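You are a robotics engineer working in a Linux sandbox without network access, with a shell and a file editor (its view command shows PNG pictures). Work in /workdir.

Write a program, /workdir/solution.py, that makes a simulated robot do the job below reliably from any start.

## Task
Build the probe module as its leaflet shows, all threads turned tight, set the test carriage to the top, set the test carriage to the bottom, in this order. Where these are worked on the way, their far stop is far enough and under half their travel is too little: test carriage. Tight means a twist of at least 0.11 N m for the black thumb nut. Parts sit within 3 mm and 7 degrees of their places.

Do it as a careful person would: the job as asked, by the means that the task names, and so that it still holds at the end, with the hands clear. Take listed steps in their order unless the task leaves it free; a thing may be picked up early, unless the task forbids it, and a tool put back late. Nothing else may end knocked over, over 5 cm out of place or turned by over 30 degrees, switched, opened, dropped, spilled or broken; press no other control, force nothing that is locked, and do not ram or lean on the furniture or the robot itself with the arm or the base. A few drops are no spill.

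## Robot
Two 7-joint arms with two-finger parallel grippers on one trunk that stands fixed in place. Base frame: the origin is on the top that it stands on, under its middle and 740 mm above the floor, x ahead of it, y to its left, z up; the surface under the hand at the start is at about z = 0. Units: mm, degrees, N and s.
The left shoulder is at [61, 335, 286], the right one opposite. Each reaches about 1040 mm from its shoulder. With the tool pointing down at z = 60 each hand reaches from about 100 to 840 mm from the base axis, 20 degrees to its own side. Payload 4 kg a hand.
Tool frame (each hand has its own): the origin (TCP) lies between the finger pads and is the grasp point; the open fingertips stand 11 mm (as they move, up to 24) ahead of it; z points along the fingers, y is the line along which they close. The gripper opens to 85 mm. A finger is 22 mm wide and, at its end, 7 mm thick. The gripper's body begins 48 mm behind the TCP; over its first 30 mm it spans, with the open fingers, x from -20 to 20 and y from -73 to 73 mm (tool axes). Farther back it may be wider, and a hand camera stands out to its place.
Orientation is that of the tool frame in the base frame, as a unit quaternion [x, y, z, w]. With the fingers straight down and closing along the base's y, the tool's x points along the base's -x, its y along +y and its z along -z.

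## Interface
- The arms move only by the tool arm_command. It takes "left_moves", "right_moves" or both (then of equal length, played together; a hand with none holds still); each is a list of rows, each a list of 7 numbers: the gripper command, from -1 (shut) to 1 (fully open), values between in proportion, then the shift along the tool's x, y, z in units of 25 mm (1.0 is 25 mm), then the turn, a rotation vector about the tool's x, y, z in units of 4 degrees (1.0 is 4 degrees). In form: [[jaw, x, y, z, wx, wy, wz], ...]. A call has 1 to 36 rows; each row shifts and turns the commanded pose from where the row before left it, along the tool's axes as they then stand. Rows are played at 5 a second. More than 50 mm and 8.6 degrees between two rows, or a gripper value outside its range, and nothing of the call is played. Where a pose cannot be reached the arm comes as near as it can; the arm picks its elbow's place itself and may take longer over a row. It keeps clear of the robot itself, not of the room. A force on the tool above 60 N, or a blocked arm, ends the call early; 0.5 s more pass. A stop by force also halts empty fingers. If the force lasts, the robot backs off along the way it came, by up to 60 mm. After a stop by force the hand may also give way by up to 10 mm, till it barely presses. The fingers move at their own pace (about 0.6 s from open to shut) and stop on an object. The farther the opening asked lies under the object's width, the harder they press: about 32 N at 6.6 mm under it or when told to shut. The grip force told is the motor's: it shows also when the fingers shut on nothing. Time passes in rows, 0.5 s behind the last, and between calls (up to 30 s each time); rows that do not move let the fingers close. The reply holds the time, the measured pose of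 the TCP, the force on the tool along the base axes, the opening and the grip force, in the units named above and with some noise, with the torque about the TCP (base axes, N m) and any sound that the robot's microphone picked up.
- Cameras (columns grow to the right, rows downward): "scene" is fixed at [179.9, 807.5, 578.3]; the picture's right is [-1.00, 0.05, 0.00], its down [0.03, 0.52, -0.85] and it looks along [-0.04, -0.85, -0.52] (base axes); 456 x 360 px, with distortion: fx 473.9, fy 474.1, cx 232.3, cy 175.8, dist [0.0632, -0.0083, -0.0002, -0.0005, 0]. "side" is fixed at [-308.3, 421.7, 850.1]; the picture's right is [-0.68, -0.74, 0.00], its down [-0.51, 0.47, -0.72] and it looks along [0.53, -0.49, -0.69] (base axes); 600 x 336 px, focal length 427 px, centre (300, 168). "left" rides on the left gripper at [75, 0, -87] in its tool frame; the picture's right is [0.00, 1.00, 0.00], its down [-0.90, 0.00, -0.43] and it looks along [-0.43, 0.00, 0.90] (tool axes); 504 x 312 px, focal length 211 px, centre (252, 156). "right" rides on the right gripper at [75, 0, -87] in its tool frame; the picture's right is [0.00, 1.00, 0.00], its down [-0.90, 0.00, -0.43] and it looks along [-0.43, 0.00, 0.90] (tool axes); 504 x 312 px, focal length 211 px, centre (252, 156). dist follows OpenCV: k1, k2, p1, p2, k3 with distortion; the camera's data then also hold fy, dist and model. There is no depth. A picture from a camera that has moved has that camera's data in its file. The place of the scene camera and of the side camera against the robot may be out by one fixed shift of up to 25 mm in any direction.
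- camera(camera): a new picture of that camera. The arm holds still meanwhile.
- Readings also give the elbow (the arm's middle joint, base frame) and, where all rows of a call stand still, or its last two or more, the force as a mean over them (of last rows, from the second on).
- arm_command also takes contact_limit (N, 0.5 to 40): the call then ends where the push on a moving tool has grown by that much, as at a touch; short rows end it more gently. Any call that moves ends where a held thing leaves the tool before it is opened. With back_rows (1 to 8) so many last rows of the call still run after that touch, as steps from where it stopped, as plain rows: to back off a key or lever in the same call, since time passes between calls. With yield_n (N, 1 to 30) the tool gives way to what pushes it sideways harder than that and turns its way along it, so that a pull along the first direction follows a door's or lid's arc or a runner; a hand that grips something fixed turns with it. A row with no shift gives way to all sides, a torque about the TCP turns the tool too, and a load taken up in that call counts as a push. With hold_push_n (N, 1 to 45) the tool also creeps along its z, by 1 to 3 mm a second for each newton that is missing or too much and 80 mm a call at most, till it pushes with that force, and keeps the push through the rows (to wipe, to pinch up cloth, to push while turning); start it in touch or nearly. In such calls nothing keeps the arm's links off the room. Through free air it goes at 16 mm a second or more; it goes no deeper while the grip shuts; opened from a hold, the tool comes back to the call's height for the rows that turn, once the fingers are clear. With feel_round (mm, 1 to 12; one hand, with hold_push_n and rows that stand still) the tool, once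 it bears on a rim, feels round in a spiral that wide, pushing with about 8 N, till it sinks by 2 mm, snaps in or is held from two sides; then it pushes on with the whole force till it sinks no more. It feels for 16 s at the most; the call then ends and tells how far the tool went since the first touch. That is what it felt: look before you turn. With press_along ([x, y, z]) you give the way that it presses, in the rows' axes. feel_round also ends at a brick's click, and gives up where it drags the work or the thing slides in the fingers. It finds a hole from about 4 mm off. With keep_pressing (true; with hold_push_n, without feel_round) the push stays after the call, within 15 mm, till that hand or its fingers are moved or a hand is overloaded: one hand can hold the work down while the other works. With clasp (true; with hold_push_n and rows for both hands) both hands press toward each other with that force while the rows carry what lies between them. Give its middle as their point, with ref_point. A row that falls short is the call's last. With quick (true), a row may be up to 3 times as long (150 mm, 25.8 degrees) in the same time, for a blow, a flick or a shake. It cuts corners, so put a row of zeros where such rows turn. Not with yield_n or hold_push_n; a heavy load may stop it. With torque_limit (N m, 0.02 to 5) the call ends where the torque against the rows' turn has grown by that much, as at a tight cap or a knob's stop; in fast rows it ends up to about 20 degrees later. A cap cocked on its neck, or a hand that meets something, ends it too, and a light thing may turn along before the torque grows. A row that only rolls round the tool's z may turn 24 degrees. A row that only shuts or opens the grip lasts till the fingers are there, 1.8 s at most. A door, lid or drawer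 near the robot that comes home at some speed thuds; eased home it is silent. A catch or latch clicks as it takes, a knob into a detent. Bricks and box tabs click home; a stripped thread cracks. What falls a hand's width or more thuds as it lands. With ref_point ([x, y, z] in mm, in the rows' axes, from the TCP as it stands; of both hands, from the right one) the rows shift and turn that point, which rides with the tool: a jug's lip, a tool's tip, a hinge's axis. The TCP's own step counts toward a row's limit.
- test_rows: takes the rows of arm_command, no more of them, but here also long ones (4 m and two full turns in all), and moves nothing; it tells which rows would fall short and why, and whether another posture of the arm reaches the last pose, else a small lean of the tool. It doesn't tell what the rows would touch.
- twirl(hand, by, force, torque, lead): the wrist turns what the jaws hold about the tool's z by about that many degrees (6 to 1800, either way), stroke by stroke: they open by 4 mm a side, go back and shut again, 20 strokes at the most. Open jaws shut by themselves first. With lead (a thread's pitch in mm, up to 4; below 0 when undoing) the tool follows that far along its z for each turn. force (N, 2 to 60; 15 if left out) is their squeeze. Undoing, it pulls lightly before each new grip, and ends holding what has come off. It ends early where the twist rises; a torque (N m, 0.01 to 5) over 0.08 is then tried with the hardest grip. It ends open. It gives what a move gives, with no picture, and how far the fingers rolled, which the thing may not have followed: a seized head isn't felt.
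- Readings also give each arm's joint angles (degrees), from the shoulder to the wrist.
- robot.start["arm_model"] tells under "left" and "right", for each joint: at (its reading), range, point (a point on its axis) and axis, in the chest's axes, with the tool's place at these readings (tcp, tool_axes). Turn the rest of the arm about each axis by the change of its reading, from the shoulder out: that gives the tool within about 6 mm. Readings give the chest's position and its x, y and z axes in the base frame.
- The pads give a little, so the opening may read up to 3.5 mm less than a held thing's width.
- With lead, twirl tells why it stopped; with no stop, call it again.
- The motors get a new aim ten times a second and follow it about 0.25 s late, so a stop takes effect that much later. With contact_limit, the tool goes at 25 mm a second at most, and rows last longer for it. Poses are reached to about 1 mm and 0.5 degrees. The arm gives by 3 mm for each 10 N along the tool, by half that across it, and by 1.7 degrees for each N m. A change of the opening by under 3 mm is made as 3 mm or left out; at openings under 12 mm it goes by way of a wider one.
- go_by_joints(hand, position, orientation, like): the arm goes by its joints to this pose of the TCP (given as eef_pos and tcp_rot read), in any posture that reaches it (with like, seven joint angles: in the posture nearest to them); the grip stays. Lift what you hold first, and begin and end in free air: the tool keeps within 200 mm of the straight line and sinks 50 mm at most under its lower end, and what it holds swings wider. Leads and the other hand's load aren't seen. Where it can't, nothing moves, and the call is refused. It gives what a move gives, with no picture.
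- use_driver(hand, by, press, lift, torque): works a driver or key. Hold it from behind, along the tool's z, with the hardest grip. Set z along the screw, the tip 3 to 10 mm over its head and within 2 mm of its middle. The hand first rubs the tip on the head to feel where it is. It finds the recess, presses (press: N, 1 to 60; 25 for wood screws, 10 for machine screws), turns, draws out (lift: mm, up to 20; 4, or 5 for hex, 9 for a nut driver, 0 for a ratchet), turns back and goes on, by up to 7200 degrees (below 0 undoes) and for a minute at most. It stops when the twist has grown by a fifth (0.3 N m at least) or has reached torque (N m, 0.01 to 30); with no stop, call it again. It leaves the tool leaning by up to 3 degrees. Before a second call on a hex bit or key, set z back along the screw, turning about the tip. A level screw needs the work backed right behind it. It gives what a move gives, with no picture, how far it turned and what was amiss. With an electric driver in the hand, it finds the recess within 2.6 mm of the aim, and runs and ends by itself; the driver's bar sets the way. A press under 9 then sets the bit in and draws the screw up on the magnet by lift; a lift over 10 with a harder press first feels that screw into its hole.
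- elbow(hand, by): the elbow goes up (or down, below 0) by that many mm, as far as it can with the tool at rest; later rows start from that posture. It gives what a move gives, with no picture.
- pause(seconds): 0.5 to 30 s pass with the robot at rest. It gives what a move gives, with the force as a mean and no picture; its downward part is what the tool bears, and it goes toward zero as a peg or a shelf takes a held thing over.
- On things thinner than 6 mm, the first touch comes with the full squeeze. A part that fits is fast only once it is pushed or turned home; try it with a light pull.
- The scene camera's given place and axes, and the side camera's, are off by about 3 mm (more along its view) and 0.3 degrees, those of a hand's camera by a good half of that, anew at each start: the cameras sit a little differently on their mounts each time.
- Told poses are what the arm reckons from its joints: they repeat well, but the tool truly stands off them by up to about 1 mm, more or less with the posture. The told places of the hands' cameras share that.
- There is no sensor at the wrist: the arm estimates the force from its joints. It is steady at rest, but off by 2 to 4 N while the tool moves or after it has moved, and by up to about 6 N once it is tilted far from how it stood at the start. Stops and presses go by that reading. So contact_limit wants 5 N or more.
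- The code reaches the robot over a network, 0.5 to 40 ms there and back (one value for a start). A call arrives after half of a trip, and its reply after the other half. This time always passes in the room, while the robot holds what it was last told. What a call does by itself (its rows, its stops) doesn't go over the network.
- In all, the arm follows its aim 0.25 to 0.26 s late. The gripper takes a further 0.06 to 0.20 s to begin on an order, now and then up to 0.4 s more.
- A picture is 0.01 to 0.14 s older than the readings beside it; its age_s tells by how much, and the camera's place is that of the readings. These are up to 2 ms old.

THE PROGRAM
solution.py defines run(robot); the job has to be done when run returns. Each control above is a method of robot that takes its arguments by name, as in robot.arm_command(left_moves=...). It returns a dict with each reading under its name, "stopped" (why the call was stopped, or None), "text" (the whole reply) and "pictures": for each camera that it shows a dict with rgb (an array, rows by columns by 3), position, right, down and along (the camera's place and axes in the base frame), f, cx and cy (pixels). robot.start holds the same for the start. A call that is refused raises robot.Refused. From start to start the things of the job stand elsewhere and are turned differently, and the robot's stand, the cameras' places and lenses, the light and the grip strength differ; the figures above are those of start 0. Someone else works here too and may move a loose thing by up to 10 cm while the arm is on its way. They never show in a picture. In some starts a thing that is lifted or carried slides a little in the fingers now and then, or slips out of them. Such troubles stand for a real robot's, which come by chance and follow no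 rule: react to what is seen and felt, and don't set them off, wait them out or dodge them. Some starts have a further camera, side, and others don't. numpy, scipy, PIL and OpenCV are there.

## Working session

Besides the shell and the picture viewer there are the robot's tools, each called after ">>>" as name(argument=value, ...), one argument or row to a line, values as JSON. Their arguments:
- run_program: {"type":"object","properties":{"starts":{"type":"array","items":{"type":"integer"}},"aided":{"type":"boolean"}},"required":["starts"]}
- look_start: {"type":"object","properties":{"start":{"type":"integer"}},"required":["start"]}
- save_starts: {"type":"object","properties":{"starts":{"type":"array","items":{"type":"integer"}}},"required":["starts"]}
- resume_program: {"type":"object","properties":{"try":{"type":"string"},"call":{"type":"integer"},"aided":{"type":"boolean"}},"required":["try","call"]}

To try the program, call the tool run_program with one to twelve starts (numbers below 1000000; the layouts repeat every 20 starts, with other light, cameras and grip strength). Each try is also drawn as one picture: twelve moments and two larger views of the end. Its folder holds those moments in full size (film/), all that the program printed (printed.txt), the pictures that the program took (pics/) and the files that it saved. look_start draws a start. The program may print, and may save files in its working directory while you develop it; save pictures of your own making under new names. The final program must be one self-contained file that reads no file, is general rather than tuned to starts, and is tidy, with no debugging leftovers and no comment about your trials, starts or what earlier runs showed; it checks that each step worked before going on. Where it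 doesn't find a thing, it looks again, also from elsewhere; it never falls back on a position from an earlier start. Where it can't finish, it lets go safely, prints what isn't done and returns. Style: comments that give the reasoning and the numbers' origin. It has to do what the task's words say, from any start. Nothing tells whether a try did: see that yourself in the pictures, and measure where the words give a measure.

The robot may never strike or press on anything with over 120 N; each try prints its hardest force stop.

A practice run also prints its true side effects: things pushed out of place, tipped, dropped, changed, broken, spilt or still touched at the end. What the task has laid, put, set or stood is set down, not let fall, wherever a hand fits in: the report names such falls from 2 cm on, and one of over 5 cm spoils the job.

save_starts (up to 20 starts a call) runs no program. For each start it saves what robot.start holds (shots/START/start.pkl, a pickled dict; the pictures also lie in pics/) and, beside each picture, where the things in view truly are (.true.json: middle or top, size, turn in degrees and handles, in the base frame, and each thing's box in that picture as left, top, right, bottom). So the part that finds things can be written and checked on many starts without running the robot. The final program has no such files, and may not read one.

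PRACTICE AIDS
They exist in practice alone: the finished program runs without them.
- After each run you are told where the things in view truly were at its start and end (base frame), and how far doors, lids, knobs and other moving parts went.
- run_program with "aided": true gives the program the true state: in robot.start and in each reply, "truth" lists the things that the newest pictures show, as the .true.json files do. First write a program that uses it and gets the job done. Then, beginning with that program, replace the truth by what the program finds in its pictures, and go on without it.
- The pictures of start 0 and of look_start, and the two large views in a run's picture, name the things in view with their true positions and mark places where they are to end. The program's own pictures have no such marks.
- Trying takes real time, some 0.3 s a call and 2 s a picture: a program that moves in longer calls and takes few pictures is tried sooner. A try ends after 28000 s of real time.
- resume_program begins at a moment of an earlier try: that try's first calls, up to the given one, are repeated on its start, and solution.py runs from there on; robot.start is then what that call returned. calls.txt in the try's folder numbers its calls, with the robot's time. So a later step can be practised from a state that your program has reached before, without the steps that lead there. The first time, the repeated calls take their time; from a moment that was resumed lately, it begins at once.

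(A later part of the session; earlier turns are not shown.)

```bash
cd /workdir; cat dev/models.py; cat dev/head.py; cat tmp/t96.py
```

```text
# ----------------------------------------------------------------------------- what there is
# All sizes were measured on the things themselves, in close pictures from the hand cameras.

# The test stand's frame has its origin on the bench under the middle of the carriage's plate, x toward the column.
PLATE, STUD_TOP, STUD_X = 55.0, 132.0, 49.0
HOLE_X, SLOT_X, POCKET_X = -24.4, -3.2, 21.0
HANDLE = np.array([84.0, -58.0, 51.0])
TRAVEL = 150.0
NEXT_DOOR = 280.0    # from this y on, beyond a line of tape, lies somebody else's kit

CARRIAGE = Shape([
    box(-64, 64, -31, 31, 45, PLATE),
    box(SLOT_X - 4.1, SLOT_X + 4.1, -21.2, 21.2, PLATE, 64, well=(1.3, 18.4)),
    box(POCKET_X - 17.4, POCKET_X + 17.4, -17.4, 17.4, PLATE, 61.5, well=(14.4, 14.4)),
    rod(3.1, PLATE, STUD_TOP, at=(-STUD_X, 0)),
    rod(3.1, PLATE, STUD_TOP, at=(STUD_X, 0)),
    box(64, 112.4, -20.3, 20.3, 45, 54),
    box(112.4, 133.7, -39.5, 39.5, 45, 103, "black"),
    rod(7.7, 33.8, 77.3, "red", at=HANDLE[[0, 2]], axes=turn(X, 90)),
], 2.5, marks=[ring(7.15, PLATE, 1.5, (HOLE_X, 0))])

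COLUMN = Shape([
    box(95.5, 170, -60, 60, 0, 9.6, "black"),
    box(141, 158, -25, 25, 9.6, 275, "black"),
    box(112.4, 163.5, -42, 42, 275, 283.5, "black"),
    rod(5, 9.6, 275, at=(125, 28)),
    rod(5, 9.6, 275, at=(125, -28)),
], 4)

STAND = Shape(CARRIAGE.solids + COLUMN.solids, 4)

# The stand is bolted to its bench, which fills a corner of the room.
WALLS = Shape([box(-700, 600, -700, -500, 0, 1200), box(388, 600, -700, 900, 0, 1200)], 400)

# A card that leans back by 30 degrees from its foot.
LEAFLET = Shape([box(0, 2, -210, 210, 0, 306, "paper", axes=turn(Y, 30))], 8)

# What the robot itself has on the bench, in the base frame: the mast with its bracket, and the arms' feet.
# A foot's radius is 56 mm, but the robot refuses to come as near to it as that.
MAST = Shape([rod(54, 0, 70), box(-80, 72, -54, 54, 70, 104), box(-300, 10, -35, 35, 104, 900)], 15)
ARM_FOOT = Shape([rod(68, -290, 55)], 15)

# A part's frame has its origin in the middle of its underside and is turned as the stand's is once it is in place.
# The fingers close along its y axis, on the first solid of its shape.
#   period: the turn that leaves it the same (0 for a round one)
#   rests: the other ways it can lie on the bench, as degrees by which it is tipped about its y axis
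#   low: how far down the fingertips may go, so that they stay clear of the plate when it is home
#   seat, mouth: the height of its origin when home, and when it first meets what takes it
#   push: the force that brings it home, in N
Kind = namedtuple("Kind", "name shape period rests low seat mouth push", defaults=[(), 0, 0, 0, 0])

BUSH = Kind("guide bush", Shape([rod(10.8, 10, 20, "brass", bore=4.4), rod(6.7, 0, 10, "brass")]),
            0, (90, 180), 12, PLATE - 10, PLATE, 15)
PLUNGER = Kind("plunger", Shape([rod(8.8, 34.3, 44.3, "red"), rod(3.9, 0, 34.3), rod(3.4, 44.3, 56)]),
               0, (84,), 36, PLATE - 24.3, PLATE + 10, 6)
SPRING = Kind("spring", Shape([rod(6.1, 0, 34, "blue")], 1.0, mesh=6),
              0, (90,), 10, PLATE + 20, PLATE + 32, 5)
BOARD = Kind("sensor board", Shape([box(-0.8, 0.8, -18, 18, 0, 40, "green"), box(-2.3, 2.3, -6, 6, 19, 31, "black")],
                                   coats=[box(-1, 1, -18, 18, 0, 7, "brass")]),
             360, (90,), 19, PLATE, 64, 15)
MOTOR = Kind("motor", Shape([box(-13.4, 13.4, -13.4, 13.4, 5.5, 24, "black"), box(-13.6, 13.6, -13.6, 13.6, 24, 30, "steel"),
                             box(-13.6, 13.6, -13.6, 13.6, 0, 5.5), rod(2.5, 30, 42)]),
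             90, (90,), 13, PLATE, 61.5, 12)
# From nearby, a boss and four screws show on the motor's top.
MOTOR_IN_DETAIL = Shape(MOTOR.shape.solids, marks=[ring(7.5, 30, 1.5)] + [
    ring(1.7, 30, 1.5, at) for at in lattice([-10.3, 10.3], [-10.3, 10.3])])
WHEEL = Kind("encoder wheel", Shape([rod(10.5, 0, 11.5, "yellow", bore=2.7)]),
             0, (90,), 2.5, PLATE + 33, PLATE + 42, 28)
# A tube is as grey as the bench, so its dark bore is made much of.
TUBE = Kind("spacer tube", Shape([rod(7.45, 0, 58, "steel", bore=3.75), rod(3.75, 58, 58.02, "dark")]),
            0, (90,), 34, PLATE, STUD_TOP, 6)
COVER = Kind("cover", Shape([box(-62, 62, -28, 28, 0, 60.7, "white")], 2.5, [ring(3.7, 60.7, 1, (x, 0)) for x in (-STUD_X, STUD_X)]),
             180, (), 38, PLATE, STUD_TOP - 58, 8)
# A nut slides 10 mm down its stud before the thread takes; turning then brings it onto the cover.
NUT = Kind("thumb nut", Shape([rod(9.7, 4, 14, "black", bore=3.2), rod(6, 0, 4, "black")]),
           0, (90, 180), 3, STUD_TOP - 10, STUD_TOP, 5)
NUT_TIGHT, THREAD_PITCH = PLATE + 60.7, 1.0

# The wooden holder's frame is that of the sensor board that stands in it.
HOLDER = Kind("holder", Shape([
    box(-96, -60, -18, 18, 0, 24, "wood"),
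    box(-60, -7.7, -18, 18, 0, 5.3, "wood"),
    box(-7.7, 7.7, -25, 25, 0, 14, "wood", well=(2.4, 19.9)),
], 2.5, marks=[ring(4.9, 24, 1.5, (-78, 0))]), 360, (), 5)

# Whatever else stands about, such as the small modules of the kit next door.
STRANGER = Kind("other thing", Shape([rod(14, 0, 28, "odd")], 3), 0)

# The leaflet's steps 2 to 10: each part, and how far along the plate it goes.
STEPS = [(BUSH, HOLE_X), (PLUNGER, HOLE_X), (SPRING, HOLE_X), (BOARD, SLOT_X), (MOTOR, POCKET_X), (WHEEL, POCKET_X),
         (TUBE, STUD_X), (TUBE, -STUD_X), (COVER, 0.0), (NUT, STUD_X), (NUT, -STUD_X)]


def width(kind, grip=None):
    """How far apart the pads are on a part. `grip` is its pose in the tool frame; it may be held by its ends."""
    if grip and abs(grip.z[1]) > 0.9:
        return np.ptp(kind.shape.skin[:, 2])
    return 2 * kind.shape.solids[0].half[1]


def resting(kind, tipped=0):
    """The pose of a part that rests on the bench at the origin, tipped by so many degrees."""
    pose = Pose(R=turn(Y, float(tipped)))
    middle = pose @ kind.shape.middle
    return pose.shifted([-middle[0] * bool(tipped), 0, -(pose @ kind.shape.skin)[:, 2].min()])


class Part(Thing):
    """A part, or a sighting of one with its score.

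    A traced one was put there by hand or found after a fall, so it is not mistaken for a look-alike later.
    One that has come to rest at an odd angle or height keeps the views that it was found in.
    """

    def __init__(self, kind, pose, score=0.0, traced=False):
        super().__init__(kind.shape, pose)
        self.kind, self.score, self.traced, self.views = kind, score, traced, []

    @property
    def leeway(self):
        # A lying plunger may rest on its head alone or on its rod too.
        return [2, 4, 4] if self.views or self.aloft else [0.7, 2, 2] if self.kind is PLUNGER and self.lying else super().leeway

    @property
    def lying(self):
        return 20 < self.pose.tilt < 160

    @property
    def in_holder(self):
        return self.kind is BOARD and not self.lying and self.foot < 3

    @property
    def top(self):
        return self.pose @ (self.shape.skin[:, 2].max() * UP)

    def overlaps(self, other):
        """Whether the two cannot both be there."""
        apart = np.linalg.norm(self.middle - other.middle)
        if apart < 10 or np.linalg.norm(self.pose @ self.shape.centre[0] - other.pose @ other.shape.centre[0]) < 10:
            return True
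        if apart < 70 and STRANGER in (self.kind, other.kind) and (self.lying or other.lying):
            return clearance(self.shape, [self.pose], [other])[0] < 0
        return apart < 70 and min(self.distance(other.middle), other.distance(self.middle)) < 3


def fingertip(opening):
    """How far the fingertips stand ahead of the TCP: the fingers swing on links of 57.5 mm."""
    return np.sqrt(57.5 ** 2 - (opening / 2 - 5.7) ** 2) - 33


@lru_cache(None)
def gripper(opening):
    """The hand in the tool frame: pads, knuckles and linkage, then the body, its plug, the camera and the wrist's camera."""
    h, t = opening / 2, fingertip(opening)
    solids = []
    for side in (1, -1):
        solids += [box(-11, 11, side * h, side * (h + 7), t - 37.5, t),
                   box(-9, 9, side * (h + 7), side * (h + 13), t - 40, t - 15),
                   box(-20, 20, side * (h + 1), side * (h + 16), -60, t - 37),
                   box(-14, 14, side * (h + 16), side * (h + 32), -70, t - 42)]
    wide = max(63, h + 32)
    solids += [box(-20, 20, -wide, wide, -100, -48), rod(38, -190, -100), box(-55, -30, -17, 17, -116, -80),
               box(65, 98, -12, 12, -112, -80), box(38, 65, -8, 8, -126, -98), box(38, 81, -45, 45, -163, -135)]
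    return Shape(solids, 6)

"""Builds the probe module on its test stand, then runs the test carriage to the top and to the bottom."""

from collections import defaultdict, namedtuple
from contextlib import suppress
from functools import cached_property, lru_cache
from itertools import compress

import cv2
import numpy as np
from scipy.sparse.csgraph import dijkstra
from scipy.spatial.distance import cdist
from scipy.spatial.transform import Rotation

# righting plans for lying parts on the open bench
import sys
ARGS=sys.argv[1:]; sys.argv=sys.argv[:1]
from plans import *
for name in ARGS:
  K=getattr(S,name.rstrip('U')); x=[x for k,x in S.STEPS if k is K][0]
  for at in [(-120,-120),(-80,-200),(-120,140)]:
    out=[]
    for yaw in range(0,360,45):
        F,job,b=setup(11); b.sightings=[p for p in b.sightings if p.kind is S.HOLDER]
        p=S.Part(K,b.stand@S.Pose([*at,0],S.turn(S.UP,float(yaw)))@S.resting(K,180 if name[-1]=='U' else K.rests[0]),.5,True); b.sightings.append(p)
        t=time.process_time(); plan,tipped=job.plan_pick(p,x)
        out.append(f"{yaw}:{plan.arm.name[0]}{tipped}/{180-plan.route[-1].tilt:.0f}/{plan.cost:.0f}({time.process_time()-t:.0f}s)" if plan else f'{yaw}:--')
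    print(name,at,*out,flush=True)
```

```bash
cd /workdir; cat dev/arm.py
```

```text
# ----------------------------------------------------------------------------- the arms

GIVE = 0.3    # mm that the arm gives for each newton along the tool


class Trouble(Exception):
    """A step did not go as planned."""


class Dropped(Trouble):
    """A part is not where the hand had it or left it; it has fallen from its last known pose."""

    def __init__(self, part):
        super().__init__(f"the {part.kind.name} fell")
        self.part = part


class Blocked(Trouble):
    """No way was found to do something, and nothing has been moved."""


class Lost(Trouble):
    """A part is nowhere to be seen, so trying again is no use."""


class Link:
    """The robot and its latest readings."""

    def __init__(self, robot):
        self.robot, self.start, self.readings = robot, robot.start, robot.start

    def call(self, control, **arguments):
        try:
            self.readings = getattr(self.robot, control)(**arguments)
        except self.robot.Refused as refusal:
            raise Trouble(f"{control} was refused: {refusal}") from None
        return self.readings["stopped"]


class Arm:
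    """One arm with its hand and camera."""

    FAST = (45, 8)    # mm and degrees a row, just under the controller's limit

    def __init__(self, link, name):
        self.link, self.name = link, name
        start = link.start
        self.chain = Chain(start["arm_model"][name], np.array(start["chest position"], float))
        self.side = np.sign(self.chain.shoulder[1])
        self.asked = 85.0    # the opening last asked for
        self.part = self.grip = None    # what the hand holds, and its pose in the tool frame
        self.busy = False    # whether it is out over the bench
        self.balked = []    # the postures that it failed to get to
        self.aim = self.pose    # the pose last commanded, which rows count from
        picture = start["pictures"][name]
        self.nominal = self.pose.inverse @ self.told(picture)
        self.mount = camera_mount([picture], self.nominal)

    def reading(self, what):
        return np.array(self.link.readings[f"{self.name}_{what}"], float)

    @property
    def pose(self):
        return Pose(self.reading("eef_pos"), Rotation.from_quat(self.reading("tcp_rot")).as_matrix())

    @property
    def joints(self):
        return self.reading("joint angles")

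    @property
    def force(self):
        return self.reading("wrist_force")

    @property
    def opening(self):
        return float(self.reading("gripper_width"))

    @property
    def hand(self):
        return gripper(int(np.clip(round(self.opening), 0, 85)))

    @staticmethod
    def told(picture):
        axes = np.array([picture["right"], picture["down"], picture["along"]]).T
        return Pose(picture["position"], Rotation.from_matrix(axes).as_matrix())

    @property
    def load(self):
        """What the hand holds, in the tool frame."""
        return self.part and Thing(self.part.shape, self.grip)

    def look(self):
        picture = self.link.robot.camera(camera=self.name)["pictures"][self.name]
        tool = self.told(picture) @ self.nominal.inverse
        view = View(picture, tool @ self.mount, [Thing(self.hand, tool)])
        view.tool = tool
        return view

    def play(self, poses, rest=1, **options):
        """One row to each pose, then rows that stand still, so that the readings after them are settled."""
        jaw, rows = self.asked / 42.5 - 1, []
        for pose in poses:
            step = self.aim.inverse @ pose
            twist = Rotation.from_matrix(step.R).as_rotvec(degrees=True)
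            rows.append([jaw, *(step.p / 25).round(6).tolist(), *(twist / 4).round(6).tolist()])
            self.aim = pose
        rows += [[jaw, 0, 0, 0, 0, 0, 0]] * rest
        for first in range(0, len(rows), 36):
            stopped = self.call("arm_command", **{f"{self.name}_moves": rows[first:first + 36]}, **options)
            if stopped:
                return stopped
        return None

    def call(self, control, **arguments):
        before = self.pose
        stopped = self.link.call(control, **arguments)
        if stopped:
            self.aim = self.pose
        if self.part and ("left the tool" in (stopped or "") or self.opening < width(self.part.kind, self.grip) - 5):
            # A call ends where the load leaves the hand; if this one did not, it had left before.
            part, self.part, self.aim = self.part, None, self.pose
            part.pose = (self.pose if stopped else before) @ self.grip
            raise Dropped(part)
        return stopped

    def slide(self, *stations, pace=FAST):
        """Goes straight from station to station through free air."""
        for _ in range(2):
            poses = [self.aim]
            for station in stations:
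                poses += poses[-1].way_to(station, *pace)
            stopped = self.play(poses[1:])
            if stopped:
                raise Trouble(f"the {self.name} arm was stopped: {stopped}")
            if np.linalg.norm(self.pose.p - self.aim.p) < 2:
                return
            # After a push, the pose that rows count from is not exactly known; in free air it is the measured one.
            note('   resync',(self.pose.p-self.aim.p).round(1))  #dbg
            self.aim, stations = self.pose, stations[-1:]
        if np.linalg.norm(self.pose.p - stations[-1].p) > 5:
            raise Trouble(f"the {self.name} arm fell short")

    def feel_to(self, *legs, limit=8):
        """Goes along legs (a pose, and mm a row to there) till it touches something; tells whether it did."""
        poses = [self.aim]
        for station, step in legs:
            poses += poses[-1].way_to(station, step, 8)
        return bool(self.play(poses[1:], contact_limit=limit))

    def press(self, force, rows=5, **options):
        """Pushes straight down with this force."""
        if self.pose.tilt < 178:
            options["press_along"] = (-UP @ self.aim.R).tolist()
        self.play([], rest=rows, hold_push_n=force, **options)
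        self.aim = self.pose.shifted(-GIVE * max(self.force[2], 0) * UP)

    def ease(self):
        """Takes all strain off, so that the hand does not spring when it opens: it is told to be where it is."""
        before = self.pose, self.force  #dbg
        self.go(self.pose, self.joints)
        self.play([])
        note('  ease',(self.pose.p-before[0].p).round(1),before[1],self.force)  #dbg

    def go(self, pose, posture):
        stopped = self.call("go_by_joints", hand=self.name, position=pose.p.tolist(),
                            orientation=Rotation.from_matrix(pose.R).as_quat().tolist(), like=posture.tolist())
        if stopped:
            raise Trouble(f"the {self.name} arm was stopped: {stopped}")
        self.aim = pose

    def swing(self, goal):
        """Goes to a posture by the joints; a long way in pieces, since the tool may not leave the straight line by much."""
        postures = np.linspace(self.joints, goal, int(np.abs(goal - self.joints)[:6].max() / 70) + 2)[1:]
        for posture, p, R in zip(postures, *self.chain.forward(postures)[:2]):
            self.go(Pose(p, R), posture)

    def set_opening(self, opening):
        self.asked = float(opening)
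        return self.play([], rest=2)

    def limbs(self, postures):
        """Balls of about LIMB mm along the upper arm, the forearm and the wrist, for each posture."""
        tcp, tool, points, _ = self.chain.forward(postures)
        corners = [points[:, 1], points[:, 3], points[:, 5], tcp - 190 * tool[:, :, 2]]
        shares = [np.linspace(0.4, 1, 6), np.linspace(0.15, 1, 7), np.linspace(0.25, 1, 4)]
        return np.concatenate([a[:, None] + t[:, None] * (b - a)[:, None] for a, b, t in zip(corners, corners[1:], shares)], 1)

    def as_things(self):
        """The arm as it stands, for the other one to keep clear of."""
        balls = self.limbs(self.joints)[0]
        limbs = Shape([rod(50, z - 45, z + 45, at=(x, y)) for x, y, z in balls], 100)
        return [Thing(limbs, Pose()), Thing(self.hand, self.pose)]


# ----------------------------------------------------------------------------- planning moves

# The radii of the balls along an arm; it is thickest at the elbow and at the wrist.
LIMB = np.array([50, 50, 50, 50, 56, 64, 56, 48, 46, 46, 46, 46, 50, 44, 40, 40, 40])
SPARE = 15.0    # the gap that is kept on the way from place to place
ROOM = 8.0    # and at the places where such a way begins or ends
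LOOSE_TOP = 52.0    # loose things are up to 61 mm high and may have been moved anywhere; with SPARE, the hand passes over them all
PARKED = np.array([0.0, -10, 0, 65, 0, 105, 140])    # high up before the shoulder, clear of the other arm's work
SWIVELS = np.arange(-75.0, 76, 15)    # of the elbow about the line from shoulder to wrist; 0 is elbow up


def limb_gaps(arm, postures, things):
    balls = arm.limbs(postures)
    gap = balls[..., 2].copy()
    for thing in things:
        if thing.shape.radius > 40:
            gap = np.minimum(gap, thing.distance(balls))
    return (gap - LIMB).min(1)


def reach(arm, routes, things):
    """For each route (a list of tool poses), the posture to begin it in, and a cost in seconds; inf where there is none.

    Rows are played with the least motion of the joints, so that is how each route is followed, from every swivel.
    """
    p = np.repeat([[pose.p for pose in route] for route in routes], len(SWIVELS), 0)
    R = np.repeat([[pose.R for pose in route] for route in routes], len(SWIVELS), 0)
    first, error = arm.chain.postures(p[:, 0], R[:, 0], np.tile(SWIVELS, len(routes)))

    def strain_in(q, error):
        slack = np.minimum(q - arm.chain.range[:, 0], arm.chain.range[:, 1] - q).min(1)
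        gap = limb_gaps(arm, q, things)
        good = (error < 2) & (slack > 4) & (q[:, 3] > 20) & (gap > 8)
        return np.where(good, 0.4 * np.maximum(15 - slack, 0) + 0.15 * np.maximum(30 - gap, 0), np.inf)

    q, strain = first.copy(), strain_in(first, error)
    for leg in range(1, p.shape[1]):
        steps = int(np.linalg.norm(p[:, leg] - p[:, leg - 1], axis=1).max() / 40) + 1
        for share in np.arange(1, steps + 1) / steps:
            if (on := np.isfinite(strain)).any():
                q[on], error = arm.chain.settle(q[on], p[on, leg - 1] + share * (p[on, leg] - p[on, leg - 1]), R[on, leg])
                strain[on] = np.maximum(strain[on], strain_in(q[on], error))
    cost = strain + np.tile(np.abs(SWIVELS), len(routes)) / 30 + np.abs(first - arm.joints).max(1) / 40
    for posture in arm.balked:
        cost += 15 * (np.abs(first - posture).max(1) < 20)
    best = np.arange(len(routes)) * len(SWIVELS) + cost.reshape(len(routes), -1).argmin(1)
    return first[best], cost[best]


def hand_gaps(shape, poses, things, load=None, floor=0.0):
    """The gap between the hand (and a `load` in its frame) and the floor or the nearest thing, at each tool pose."""
    gap = np.minimum(clearance(shape, poses, things), [(pose @ shape.skin)[:, 2].min() - floor for pose in poses])
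    if load:
        gap = np.minimum(gap, hand_gaps(load.shape, [pose @ load.pose for pose in poses], things, floor=floor))
    return gap


def gaps(arm, postures, things):
    """The gap between the arm, with its hand and load, and the nearest thing, in each posture."""
    tools = [Pose(p, R) for p, R in zip(*arm.chain.forward(postures)[:2])]
    return np.minimum(hand_gaps(arm.hand, tools, things, arm.load, LOOSE_TOP), limb_gaps(arm, postures, things))


def way_is_clear(arm, a, b, things):
    """Whether the arm passes from one posture to another, all joints moving evenly, with SPARE mm to spare."""
    postures = np.linspace(a, b, int(np.abs(b - a).max() / 3) + 3)
    gap, height = gaps(arm, postures, things), arm.chain.forward(postures)[0][:, 2]
    # An end that is nearer than that to something is left or reached without coming nearer still.
    steps = 0.5 * np.arange(len(gap))
    wanted = np.minimum(SPARE, np.minimum(gap[0] + steps, gap[-1] + steps[::-1]) - 1)
    return bool((gap >= wanted).all() and height.min() > min(height[0], height[-1]) - 40)


def travel(arm, goal, things):
    """Takes the arm to a posture: directly, or else by the shortest clear way through postures scattered above the line."""
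    start = arm.joints
    if not way_is_clear(arm, start, goal, things):
        random = np.random.default_rng(len(arm.balked))
        seeds = start + np.clip(random.uniform(-0.5, 1.5, (60, 1)), 0, 1) * (goal - start)
        tcp, tool = arm.chain.forward(seeds)[:2]
        shifts = random.uniform([-150, -150, 40], [100, 150, 280], (60, 3)) * random.uniform(0.3, 1, (60, 1))
        spares, _ = arm.chain.settle(seeds, tcp + shifts, tool, rounds=8)
        spares = np.vstack([spares, PARKED, [*PARKED[:6], start[6]], [*PARKED[:6], goal[6]]])
        spares = np.clip(spares, arm.chain.range[:, 0] + 4, arm.chain.range[:, 1] - 4)
        nodes = np.vstack([start, goal, spares[gaps(arm, spares, things) > SPARE]])
        # A stop on the way takes as long as 25 degrees of swing.
        lengths = cdist(nodes, nodes, "chebyshev") + 0.2 * cdist(nodes, nodes) + 25
        lengths[0, 1] = lengths[1, 0] = np.inf
        clear = lru_cache(None)(lambda i, j: way_is_clear(arm, nodes[i], nodes[j], things))
        while True:
            before = dijkstra(lengths, indices=1, return_predecessors=True)[1]
            if before[0] < 0:
                raise Trouble(f"there is no clear way for the {arm.name} arm")
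            way = [0]
            while way[-1] != 1:
                way.append(before[way[-1]])
            blocked = next(((i, j) for i, j in zip(way, way[1:]) if not clear(i, j)), None)
            if not blocked:
                break
            lengths[blocked] = lengths[blocked[::-1]] = np.inf
        for i in way[1:-1]:
            arm.swing(nodes[i])
    arm.swing(goal)



# A way of doing something: its cost in seconds, the tool poses that it passes, and the opening of the fingers meanwhile.
Option = namedtuple("Option", "cost route opening")
Plan = namedtuple("Plan", "cost route opening arm posture")
TIGHT = 0.8    # the least gap that the hand may be planned to pass with


def along(route):
    return route[:1] + [pose for a, b in zip(route, route[1:]) for pose in a.way_to(b, 15, 10)]


def cheapest(options, arms, things, further=lambda arm, option: 0.0):
    """The cheapest option that one of the arms can follow with its hand clear, or None; `further` tells further costs."""
    best, worthwhile = None, np.inf
    options = sorted(options, key=lambda option: option.cost)
    for first in range(0, len(options), 48):
        batch = []
        for opening in {option.opening for option in options[first:first + 48]}:
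            alike = [option for option in options[first:first + 48] if option.opening == opening and option.cost < worthwhile]
            if alike:
                batch += compress(alike, hand_gaps(gripper(opening), [option.route[-1] for option in alike], things) > TIGHT)
        plans = []
        for arm in arms if batch else ():
            postures, costs = reach(arm, [option.route for option in batch], things)
            plans += [(option, Plan(option.cost + cost + 3 * (not arm.busy), option.route, option.opening, arm, posture))
                      for option, posture, cost in zip(batch, postures, costs) if np.isfinite(cost)]
        for option, plan in sorted(plans, key=lambda pair: pair[1].cost):
            if best and plan.cost >= best.cost or option.cost >= worthwhile:
                continue
            hand, poses = gripper(plan.opening), along(plan.route)
            gap = clearance(hand, poses, things)
            if gap.min() > TIGHT and gap[0] > ROOM and hand_gaps(hand, poses, []).min() > TIGHT:
                cost = plan.cost + np.interp(gap.min(), [0, 3, 7], [12, 3, 0]) + further(plan.arm, plan)
                if cost < (best.cost if best else np.inf):
                    # A dearer option is not likely to save more than half of what this one costs in getting there.
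                    best, worthwhile = plan._replace(cost=cost), (option.cost + cost) / 2
    return best
```

```bash
cd /workdir; cat dev/find.py
```

```text
# ----------------------------------------------------------------------------- finding things

# Hue and its leeway in degrees, and the saturation from which it counts; both are taken against the bench's grey.
HUES = {"red": (4, 14, 0.25), "wood": (31, 8, 0.2), "yellow": (36.5, 6, 0.3), "brass": (43.5, 6, 0.3),
        "green": (85, 45, 0.1), "blue": (-138, 25, 0.1), "paper": (27, 35, 0.045)}
# The lightness, against the bench's, at which a grey begins to count, and at which it counts in full.
GREYS = {"black": (0.68, 0.45), "dark": (0.9, 0.55), "steel": (0.3, 0.55), "white": (1.0, 1.15)}


def ramp(value, none, full):
    return np.clip((value - none) / (full - none), 0, 1)


class Cues:
    """A view read for paints and for level edges, leaving out the pixels that show a known thing."""

    def __init__(self, view, things, floor=0.0):
        self.view = view
        rays = view.rays[1::3, 1::3].reshape(-1, 3)
        spots = view.camera.p + rays * (floor + 8 - view.camera.p[2]) / np.minimum(rays[:, 2:], -0.1)
        bare = (rays[:, 2] < -0.1) & in_sight(view.camera.p, spots, view.own + things)
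        self.bare = cv2.resize(bare.reshape(-1, view.size[0] // 3).astype(np.float32), view.size.tolist())
        grey = np.median(view.rgb[self.bare >= self.bare.max() / 2], axis=0)
        r, g, b = cv2.split(cv2.GaussianBlur(view.rgb, (0, 0), 0.8) / grey)
        self.light, warm, leafy = (r + g + b) / 3, r - (g + b) / 2, 0.866 * (g - b)
        self.hue = np.degrees(np.arctan2(leafy, warm))
        self.saturation = np.hypot(warm, leafy) / (self.light + 0.15)
        self.layers = {}

    def likeness(self, cue, where=...):
        """How much each pixel looks like a paint (0 to 1), or like a level edge with that heading (-1 to 1)."""
        light, saturation = self.light[where], self.saturation[where]
        if cue in HUES:
            hue, leeway, least = HUES[cue]
            return ramp(np.abs(wrap(self.hue[where] - hue)), 1.5 * leeway, leeway / 2) * ramp(saturation, 0.6 * least, 1.3 * least)
        if cue in GREYS:
            return ramp(saturation, 0.25, 0.12) * ramp(light, *GREYS[cue])
        if cue == "odd":
            return np.maximum(ramp(saturation, 0.1, 0.2), ramp(np.abs(light - 1), 0.15, 0.3))
        return self.view.level_grain[where] @ np.float32([np.cos(np.radians(2 * cue)), np.sin(np.radians(2 * cue))])

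    @cached_property
    def crisp(self):
        """The share of sharp edges about each pixel of the bare bench."""
        return cv2.blur(np.linalg.norm(self.view.grain, axis=2) ** 3 * self.bare ** 4, (7, 7))

    def layer(self, cue):
        """The likeness where the bench is bare, and that mask, as one picture."""
        if cue not in self.layers:
            self.layers[cue] = np.dstack([self.likeness(cue) * self.bare, self.bare]).astype(np.float32)
        return self.layers[cue]


def votes(cues, probes, step, size):
    """How well some probes (a point and its cue) are borne out when shifted to each cell of a level grid."""
    total = np.zeros((size[1], size[0], 2), np.float32)
    for picture in cues:
        view = picture.view
        lens = np.array([[view.f, 0, view.centre[0]], [0, view.f, view.centre[1]], [0, 0, 1]]) @ view.camera.R.T
        for point, cue in probes:
            homography = lens @ np.column_stack([step * X, step * Y, point - view.camera.p])
            total += cv2.warpPerspective(picture.layer(cue), homography, size, flags=cv2.WARP_INVERSE_MAP | cv2.INTER_LINEAR)
    return total[..., 0] / (total[..., 1] + 0.4 * len(probes))


def probes_from_above(shape, pose):
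    """The paints that show from above, and two dozen points on the upper level edges with their rough headings."""
    eye = pose.inverse @ (pose.p + 2000 * UP)
    points, ways = shape.outline(eye)
    ways, height = ways @ pose.R.T, (pose @ points)[:, 2] - (pose @ shape.skin)[:, 2].min()
    keep = (shape.hit(eye, points, -0.5).min(1) > 1) & (np.abs(ways[:, 2]) < 0.5) & (height > 0.4 * height.max())
    headings = np.round(np.degrees(np.arctan2(ways[:, 1], ways[:, 0])) / 22.5) % 8 * 22.5
    edges = list(zip(pose @ points[keep], headings[keep]))[::keep.sum() // 24 + 1]
    return [(pose @ point, paint) for point, paint in shape.paints(eye)], edges


def grid_step(shape):
    return 2.5 if shape.radius < 40 else min(shape.radius / 8, 15)


def guesses(cues, shape, rest, yaws, area, count, others):
    """The poses within an area (two corners) at which a shape that rests like this stands out most."""
    step = grid_step(shape)
    size = tuple(int(n) for n in (area[1] - area[0]) / step + 1)
    poses = [Pose([*area[0], 0], turn(UP, yaw)) @ rest for yaw in yaws]
    scores = []
    for pose in poses:
        paints, edges = probes_from_above(shape, pose)
        score = votes(cues, paints, step, size)
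        # Edges are about 3 mm wide in the pictures; a coarser grid would step over them.
        scores.append(np.sqrt(score * np.maximum(votes(cues, edges, step, size), 0)) if step < 3 else score)
    scores = np.array(scores)
    best = scores.max(0)
    best = cv2.GaussianBlur(best, (0, 0), 0.6) - 0.8 * cv2.GaussianBlur(best, (0, 0), 5)
    rows, columns = np.nonzero((best == cv2.dilate(best, np.ones((9, 9)))) & (best > 0.08))
    order = np.argsort(-best[rows, columns])
    peaks = [poses[scores[:, j, i].argmax()].shifted([step * i, step * j, 0]) for j, i in zip(rows[order], columns[order])]
    return [pose for pose in peaks if all(other.distance(pose @ shape.middle) > 0 for other in others)][:count]


def paint_share(thing, cues, others):
    """How far the thing has its own paints, where they show."""
    likeness = defaultdict(list)
    for picture in cues:
        found = thing.shape.paints(thing.pose.inverse @ picture.view.camera.p)
        for paint in {paint for _, paint in found}:
            points = thing.pose @ [point for point, its in found if its == paint]
            columns, rows = picture.view.project(points[picture.view.shows(points, others)]).round().astype(int).T
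            likeness[paint] += picture.likeness(paint, (rows, columns)).tolist()
    return np.mean([np.mean(values) for values in likeness.values() if values] or 0.0)


def crispness(thing, cues, others):
    """How many sharp edges there are about a thing: over 0.25 for a real one, under 0.2 for a shadow."""
    found = []
    for picture in cues:
        points = thing.pose @ thing.shape.skin
        columns, rows = picture.view.project(points[picture.view.shows(points, others)]).round().astype(int).T
        found += picture.crisp[rows, columns].tolist()
    return np.mean(found) if found else 0.0


def exposure(thing, view, others):
    """The share of a thing that a view shows; what it touches does not hide it."""
    points = thing.pose @ thing.shape.skin
    return view.shows(points + 2 * unit(view.camera.p - points), others).mean()


def framed(thing, view):
    """The share of a thing that lies within a picture's borders."""
    return view.inside(view.project(thing.pose @ thing.shape.skin)).mean()


def shows_plainly(view, thing, others):
    """Whether a view would leave no doubt about a thing: it is near, hardly hidden, and not seen edge-on."""
    pixels = cv2.contourArea(cv2.convexHull(view.project(thing.pose @ thing.shape.skin).astype(np.float32)))
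    return np.linalg.norm(view.camera.p - thing.middle) < 290 and pixels > 150 and exposure(thing, view, others) > 0.7


def appraise(thing, cues, others, search, swing):
    """Fits a thing to the six pictures that show it best, and scores (up to 1) how well edges and paints bear it out."""
    shown = np.array([exposure(thing, picture.view, others) for picture in cues])
    worth = shown / [np.linalg.norm(picture.view.camera.p - thing.middle) for picture in cues]
    cues = [cues[i] for i in np.argsort(-worth)[:6] if shown[i]]
    views = [picture.view.suited_to(thing) for picture in cues]
    spread = [4, 4, *thing.leeway, 5 if swing else 0.01]
    thing.pose = refine(thing, views, others, spread, search=search, swing=swing)
    if search > 10:
        thing.pose = refine(thing, views, others, spread, search=search / 3, swing=swing / 3)
    outline = match(thing, views, others)[0] * evenness(thing, views, others)
    return outline * (0.3 + 0.7 * paint_share(thing, cues, others)) * ramp(shown.max(), -0.2, 0.5)


def evidence(part, views, others):
    """How much some views speak for a part's lying this way round. What would be hidden counts neither for it nor against."""
    total = 0.0
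    for view in views:
        if part.kind is WHEEL:
            # Its top has 18 slots. They make the lightness ripple by 4 % or more, if seen squarely and from nearby.
            points, line = part.pose @ ring(8.2, 11.5, 0.4)[0], view.camera.p - part.top
            if angle(part.pose.z, line) < 65 and view.shows(points, others).all():
                light = sample(view.rgb, view.project(points)[None], cv2.INTER_CUBIC)[0].sum(1)
                ripple = 2 * np.abs(np.fft.rfft(light / light.sum())[17:20]).max()
                DBG.ripples.append((round(float(ripple),3),round(angle(part.pose.z, line)),round(np.linalg.norm(line))))  #dbg
                total += 1 if ripple > 0.025 else -float(angle(part.pose.z, line) < 45 and np.linalg.norm(line) < 200)
        else:
            edges = view.outline(Thing(MOTOR_IN_DETAIL, part.pose) if part.kind is MOTOR else part, others)
            # An edge that is not there agrees by up to 0.15 by chance.
            total += (view.agreement(edges, np.zeros((1, 3))) - 0.15).sum() if len(edges.points) else 0
    return total


def turn_if_reversed(part, cues, others):
    """Some parts look much the same end for end. Turns one round if the pictures bear that out better, and tells so."""
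    if part.kind not in (BUSH, MOTOR, WHEEL, NUT):
        return False
    rival = Part(part.kind, part.pose @ Pose(2 * part.shape.centre[0], turn(X, 180)))
    rival.views = part.views
    if not part.lying:
        rival.pose = rival.pose.shifted((part.foot - rival.foot) * UP)
    appraise(rival, cues, others, 1.6, 0)
    views = [picture.view for picture in cues]
    DBG.ripples=[]; note('  ends',round(evidence(part, views, others)),round(evidence(rival, views, others)),DBG.ripples)  #dbg
    reversed_ = evidence(rival, views, others) > evidence(part, views, others)
    if reversed_:
        part.pose = rival.pose
    return reversed_


def tumbles(kind, step):
    """Turns about `step` degrees apart that cover the ways in which a dropped part may come to rest."""
    for tilt in np.arange(0, {COVER: 30, SPRING: 90, TUBE: 90}.get(kind, 180) + step / 2, step):
        for heading in np.linspace(0, 360, round(360 * abs(np.sin(np.radians(tilt))) / step) or 1, endpoint=False):
            for spin in np.arange(0, min(kind.period, 180) or 1, step):
                yield turn(UP, heading) @ turn(Y, tilt) @ turn(UP, spin)


def wild_guesses(cues, kind, spot, others, count):
    """The poses, at any height and any angle, at which a part that has fallen onto a spot stands out most."""
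    body, step = kind.shape.solids[0], max(2.5, kind.shape.radius / 15)
    span = np.arange(-90, 91, step)
    centres = lattice(span, span, np.arange(step / 2, STUD_TOP + 35, step)) + spot * [1, 1, 0]
    # It rests on something, and it has its paint wherever it is seen from.
    room = np.min([thing.distance(centres) for thing in others if thing.distance(spot) < 250], 0)
    centres = centres[(room > 0) & (np.minimum(room, centres[:, 2]) < kind.shape.radius + 5)]
    paint, seen, grains = np.zeros(len(centres)), np.full(len(centres), 0.3), []
    for picture in cues:
        view = picture.view.suited_to(Thing(kind.shape, Pose(spot)))
        scale = view.f / np.linalg.norm(spot - view.camera.p)
        likeness = cv2.GaussianBlur(picture.likeness(body.paint), (0, 0), 3 * scale)
        shown = view.shows(centres, others)
        paint[shown] += likeness[tuple(view.project(centres[shown]).round().astype(int).T[::-1])]
        seen += shown
        # Edges that known things account for are left out, and the others widened to the grid's step.
        novel = np.ones(view.rgb.shape[:2], np.float32)
        for thing in others:
            for pixel in view.outline(thing, [other for other in others if other is not thing]).pixels:
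                cv2.circle(novel, pixel.round().astype(int).tolist(), 2, 0.3, -1)
        grains.append((view, cv2.GaussianBlur(view.grain * novel[..., None], (0, 0), step * scale / 2)))
    paint = paint / seen * (seen > 2)
    merit = paint / paint.max() - np.linalg.norm((centres - spot)[:, :2], axis=1) / 200
    keep = np.argsort(-merit)[:25000 if body.paint in ("steel", "white") else 2500]
    found = []
    for R in tumbles(kind, max(10, np.degrees(2.5 * step / kind.shape.radius))):
        pose, score = Pose(centres[keep[0]] - R @ body.centre, R), 0
        for view, grain in grains:
            edges = view.outline(Thing(kind.shape, pose))
            if len(edges.points):
                edges = Edges(*(column[::len(column) // 30 + 1] for column in edges))
                score = score + view.agreement(edges, centres[keep] - centres[keep[0]], grain).mean(1)
        score = score * (0.3 + 0.7 * paint[keep])
        found.append((score.max(), Pose(centres[keep[score.argmax()]] - R @ body.centre, R)))
    return [pose for _, pose in sorted(found, key=lambda pair: -pair[0])[:count]]


def mirage(part, other, cues):
    """Whether a part may be another at the wrong depth, as a nut passes for a tube: their tops coincide in all the pictures."""
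    apart = max(np.linalg.norm(picture.view.project(part.top) - picture.view.project(other.top)) for picture in cues)
    return apart < 4 and not part.overlaps(other)


def square(middle, half):
    return np.asarray(middle)[:2] + [[-half], [half]]


def support(point, things, height=30.0):
    """The height of what a part would stand on under a point; low down, that is the holder or the column's foot."""
    above, below = np.array([*point[:2], height]), np.array([[*point[:2], 0.0]])
    share = min(thing.shape.hit(thing.pose.inverse @ above, thing.pose.inverse @ below).min() for thing in things)
    return height * max(0.0, 1 - share)


# Scores: a hint is worth a closer look; a part that is seen plainly from nearby scores more than SURE.
HINT, LIKELY, SURE = 0.17, 0.32, 0.42
REACHED = np.array([[-30.0, -480.0], [680.0, 480.0]])    # the part of the bench that the hands reach


class Bench:
    """What is known to be on the bench."""

    def __init__(self, robot_things):
        self.fixed = list(robot_things)
        self.stand = self.carriage = None
        self.seated = []
        self.sightings = []

    def find_stand(self, views):
        """Finds the test stand and the leaflets; tells whether the stand was found."""
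        def best(shape, yaws, area, others):
            cues = [Cues(view, others) for view in views]
            found = [Thing(shape, pose) for pose in guesses(cues, shape, Pose(), yaws, area, 3, others)]
            found = [(appraise(thing, cues, others, 30, 12), thing) for thing in found]
            note('big',[(round(float(s),2),t.pose.p.round().tolist(),round(t.pose.yaw,1)) for s,t in found])  #dbg
            found = [(score, thing) for score, thing in found if all(other.distance(thing.middle) > 20 for other in others if other.shape is shape)]
            score, thing = max(found, key=lambda pair: pair[0], default=(0, None))
            return thing if score > LIKELY else None

        stand = best(STAND, np.arange(0, 360.0, 15), REACHED, self.fixed)
        if stand:
            self.stand = Pose(stand.pose.p * [1, 1, 0], turn(UP, stand.pose.yaw))
            self.carriage = Thing(CARRIAGE, self.stand)
            self.fixed += [Thing(COLUMN, self.stand), Thing(WALLS, self.stand)]
            # Leaflets face the robot, and stand partly out of its reach.
            while leaflet := best(LEAFLET, np.arange(-45, 46.0, 15), REACHED * [1.1, 1.55], self.steady):
                self.fixed.append(leaflet)
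        return bool(stand)

    @property
    def steady(self):
        return self.fixed + [self.carriage] + self.seated

    @property
    def raised(self):
        return self.carriage.pose.p[2]

    def move_carriage(self, pose):
        change, self.carriage.pose = pose @ self.carriage.pose.inverse, pose
        for part in self.seated:
            part.pose = change @ part.pose

    def by_carriage(self, part):
        """Whether a part is so near the carriage's track that raising the carriage gives a hand more room."""
        return not part.aloft and CARRIAGE.distance(self.stand.inverse @ part.middle) < 90

    def seated_at(self, kind, x):
        return next((part for part in self.seated if part.kind is kind and abs((self.stand.inverse @ part.pose.p)[0] - x) < 10), None)

    def seat(self, part, x):
        """Takes note that a part is on its way home at x; it is given the pose that it has there."""
        yaw = part.pose.yaw - self.stand.yaw
        yaw -= wrap(yaw, min(part.kind.period, 180) or 1)
        part.pose, part.views = self.carriage.pose @ Pose([x, 0, part.kind.seat], turn(UP, yaw)), []
        self.seated.append(part)

    def wanted(self, kind):
        """How many of a kind are yet to be built in."""
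        return sum(step[0] is kind for step in STEPS) - sum(part.kind is kind for part in self.seated) + (kind is HOLDER)

    @property
    def loose(self):
        """The sightings that are believed, best first: none where a better one is, and spare ones only where likely."""
        chosen, ranked = [], sorted(self.sightings, key=lambda part: -part.score - part.traced)
        for spare in (False, True):
            for part in ranked:
                needed = part.kind is STRANGER or sum(other.kind is part.kind for other in chosen) < self.wanted(part.kind)
                if (needed or spare and part.score > LIKELY) and not any(map(part.overlaps, chosen)):
                    chosen.append(part)
        return chosen

    def things(self, *but):
        return [thing for thing in self.steady + self.loose if thing not in but]

    def best(self, kind):
        return next((part for part in self.loose if part.kind is kind), None)

    def update(self, views, area, sought=None):
        """Reads some views for what stands within an area, in place of what was thought to stand where they show."""
        others, before = self.steady, self.loose

        def in_view(part):
            screens = others + [other for other in before if not other.overlaps(part)]
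            within = (area[0] < part.middle[:2]).all() and (part.middle[:2] < area[1]).all()
            return within and any(framed(part, view) > 0.9 and exposure(part, view, screens) > 0.45 for view in views)

        stale = [part for part in self.sightings if in_view(part) and not part.traced]
        self.sightings = [part for part in self.sightings if part not in stale]
        # The large things go first, since they hide the small ones.
        for kinds in ([HOLDER, COVER], [BUSH, PLUNGER, SPRING, BOARD, MOTOR, WHEEL, NUT, TUBE, STRANGER]):
            cues = [Cues(view, others) for view in views]
            for kind in [kind for kind in kinds if self.wanted(kind) or kind is STRANGER]:
                self.weigh([Part(kind, part.pose, part.score) for part in stale if part.kind is kind], cues, others)
                for tipped in (0, *kind.rests):
                    likely = sum(part.kind is kind and part.score > LIKELY for part in self.sightings)
                    if not tipped or kind is sought or likely < self.wanted(kind):
                        self.weigh(self.proposals(kind, tipped, cues, area, others), cues, others)
            others = others + [part for part in self.loose if part.kind in kinds and part.score > LIKELY]

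    def find_fallen(self, kind, views, spot):
        """Reads views from several sides for a part that has fallen onto a spot. It may even have dropped into its seat."""
        before = [part for part in self.loose if part.score > LIKELY]
        self.update(views, square(spot, 200), kind)
        known = [part for part in self.sightings if part.score > LIKELY
                 and any(other.kind is part.kind and other.overlaps(part) for other in before)]
        others = self.steady + known
        level = [part.pose for part in self.sightings if part.kind is kind and part not in others and part.score > LIKELY]
        seats = [x for its, x in STEPS if its is kind and not self.seated_at(kind, x)]
        cues, found = [Cues(view, self.steady) for view in views], []
        poses = [self.carriage.pose @ Pose([x, 0, z]) for x in seats for z in np.linspace(kind.seat, kind.mouth, 4)]
        for pose in level + poses + wild_guesses(cues, kind, spot, others, 24):
            part = Part(kind, pose, traced=True)
            part.views = views
            part.pose = refine(part, [view.suited_to(part) for view in views], others, [3, 3, 3, 6, 6, 6], search=2.4)
            # It neither hangs in the air nor lies in the bench, and is not one of the parts that were there before.
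            gap = min(part.foot, clearance(kind.shape, [part.pose], others)[0])
            if part.foot > -3 and gap < 4 and not any(part.overlaps(other) for other in known if other.shape.radius < 40):
                part.score = appraise(part, cues, others, 1.6, 0.1)
                found.append(part)
        part = max(found, key=lambda part: part.score, default=None)
        note('FOUND',*([kind.name,(self.stand.inverse@part.middle).round(1),round(part.pose.tilt),round(part.pose.yaw),round(part.score,2),'foot',round(part.foot,1),'level',len(level),'next',max([round(q.score,2) for q in found if angle(q.pose.z,part.pose.z)>25 or not q.overlaps(part)]+[0]),part.middle.round(1),true(kind.name,part.middle)] if part else ['nothing']))  #dbg
        if not part or part.score < 0.28:
            return
        turn_if_reversed(part, cues, others)
        self.sightings = [other for other in self.sightings if other in others or not other.overlaps(part)]
        local = self.carriage.pose.inverse @ part.pose
        for x in seats:
            square_on = local.tilt < 7 and abs(wrap(local.yaw, min(kind.period, 180) or 1)) < 7
            if square_on and np.hypot(local.p[0] - x, local.p[1]) < 2.5 and kind.seat - 3 < local.p[2] < kind.mouth + 2:
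                return self.seat(part, x)
        # What rests on the bench in one of the usual ways is known better by that than by its own fit.
        tipped = min((0, *kind.rests), key=lambda tipped: abs(tipped - part.pose.tilt))
        rest = Pose(R=turn(UP, bearing(part.pose.z) if part.lying else part.pose.yaw)) @ resting(kind, tipped)
        rest = rest.shifted((part.middle - rest @ part.shape.middle) * [1, 1, 0])
        if cdist(rest @ part.shape.skin, part.pose @ part.shape.skin).min(1).max() < 4 and not part.in_holder:
            part.pose, part.views = rest, []
        part.score = max(part.score, SURE)
        self.sightings.append(part)

    def confirm(self, part, views):
        """Fits a part to close views; tells whether it is still there in the last, and no other kind fits better."""
        cues, others = [Cues(view, self.steady) for view in part.views + views], self.things(part)
        score = appraise(part, cues, others, 5 if part.traced else 3, 3 if part.lying or part.kind.period else 0)
        if score > 0.25 and (part.traced or part.pose.tilt > 20):
            turn_if_reversed(part, cues, others)
        foot = Pose([*part.middle[:2], part.foot])
        rivals = [appraise(Part(kind, foot), cues, others, 5, 0) for kind in (BUSH, PLUNGER, SPRING, WHEEL, TUBE, NUT)
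                  if kind is not part.kind and self.wanted(kind) and not part.traced]
        note('  near',round(score,2),np.round(rivals,2),match(part, views[-1:], others),part.middle.round(1),round(part.pose.tilt,1),round(part.pose.yaw,1),true(part.kind.name,part.middle))  #dbg
        still_there = match(part, [views[-1].suited_to(part)], others)[0] >= score * exposure(part, views[-1], others) / 2
        return still_there and (score > 0.25 if part.traced else score * self.credit(part) > max([LIKELY, *rivals]))

    def credit(self, part):
        """Next door has look-alikes, which score up to 0.45; what is seen there has to do better than they."""
        return 0.65 if (self.stand.inverse @ part.middle)[1] > NEXT_DOOR else 1.0

    def proposals(self, kind, tipped, cues, area, others):
        if kind is BOARD and not tipped:
            # On edge it shows too little to be searched for, and stands only in its holder.
            return [Part(kind, holder.pose) for holder in others if holder.shape is HOLDER.shape]
        yaws = np.arange(0, 360 if tipped % 180 else kind.period or 1, 15.0)
        count = (40 if kind is STRANGER else 8) if len(cues) > 2 else (8 if kind is STRANGER else 3)
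        poses = guesses(cues, kind.shape, resting(kind, tipped), yaws, area, count, others)
        # One of our parts can only have been stood next door, and at most 100 mm in.
        border = np.inf if kind is STRANGER else NEXT_DOOR + 100 * (not tipped)
        return [Part(kind, pose.shifted(support(pose @ kind.shape.middle, others) * UP))
                for pose in poses if (self.stand.inverse @ pose.p)[1] < border]

    def weigh(self, parts, cues, others):
        """Keeps those of these parts, newly proposed or seen before, that the pictures bear out."""
        for part in parts:
            plain = any(shows_plainly(picture.view, part, others) for picture in cues)
            if part.kind is STRANGER:
                # It just loses to any part that may be in its place.
                part.score = SURE if plain else HINT
                keep = paint_share(part, cues, others) > 0.65 and crispness(part, cues, others) > 0.22
            else:
                before = part.pose
                score = appraise(part, cues, others, 2 * grid_step(part.shape), 12 if part.lying or part.kind.period else 0)
                score *= self.credit(part) * max(framed(part, picture.view) for picture in cues)
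                # What was sure is given up only for good reason: it is also what the hands keep clear of.
                keep = score > 0.25 or not plain if part.score > SURE else score > (SURE if plain else HINT)
                # Lying, a round part is much like any small block; upside down, much like itself.
                score *= 0.8 if part.lying else 0.93 if part.pose.tilt > 90 else 1
                if max(score,part.score)>.25 and len(cues)<3: note('     seen',part.kind.name,part.middle.round(1),round(part.pose.tilt),round(part.pose.yaw),round(score,2),round(part.score,2),plain)  #dbg
                # A poor view does not overrule a good one.
                if not plain and score < 0.75 * part.score:
                    part.pose = before
                part.score = max(score, (0.92 if score > HINT else 0.75) * part.score)
            if any(other.score > part.score and mirage(part, other, cues) for other in self.sightings):
                continue
            rivals = [other for other in self.sightings if other.kind is part.kind and other.overlaps(part)]
            if keep and all(part.score > other.score and not other.traced for other in rivals):
                self.sightings = [other for other in self.sightings if other not in rivals] + [part]
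```

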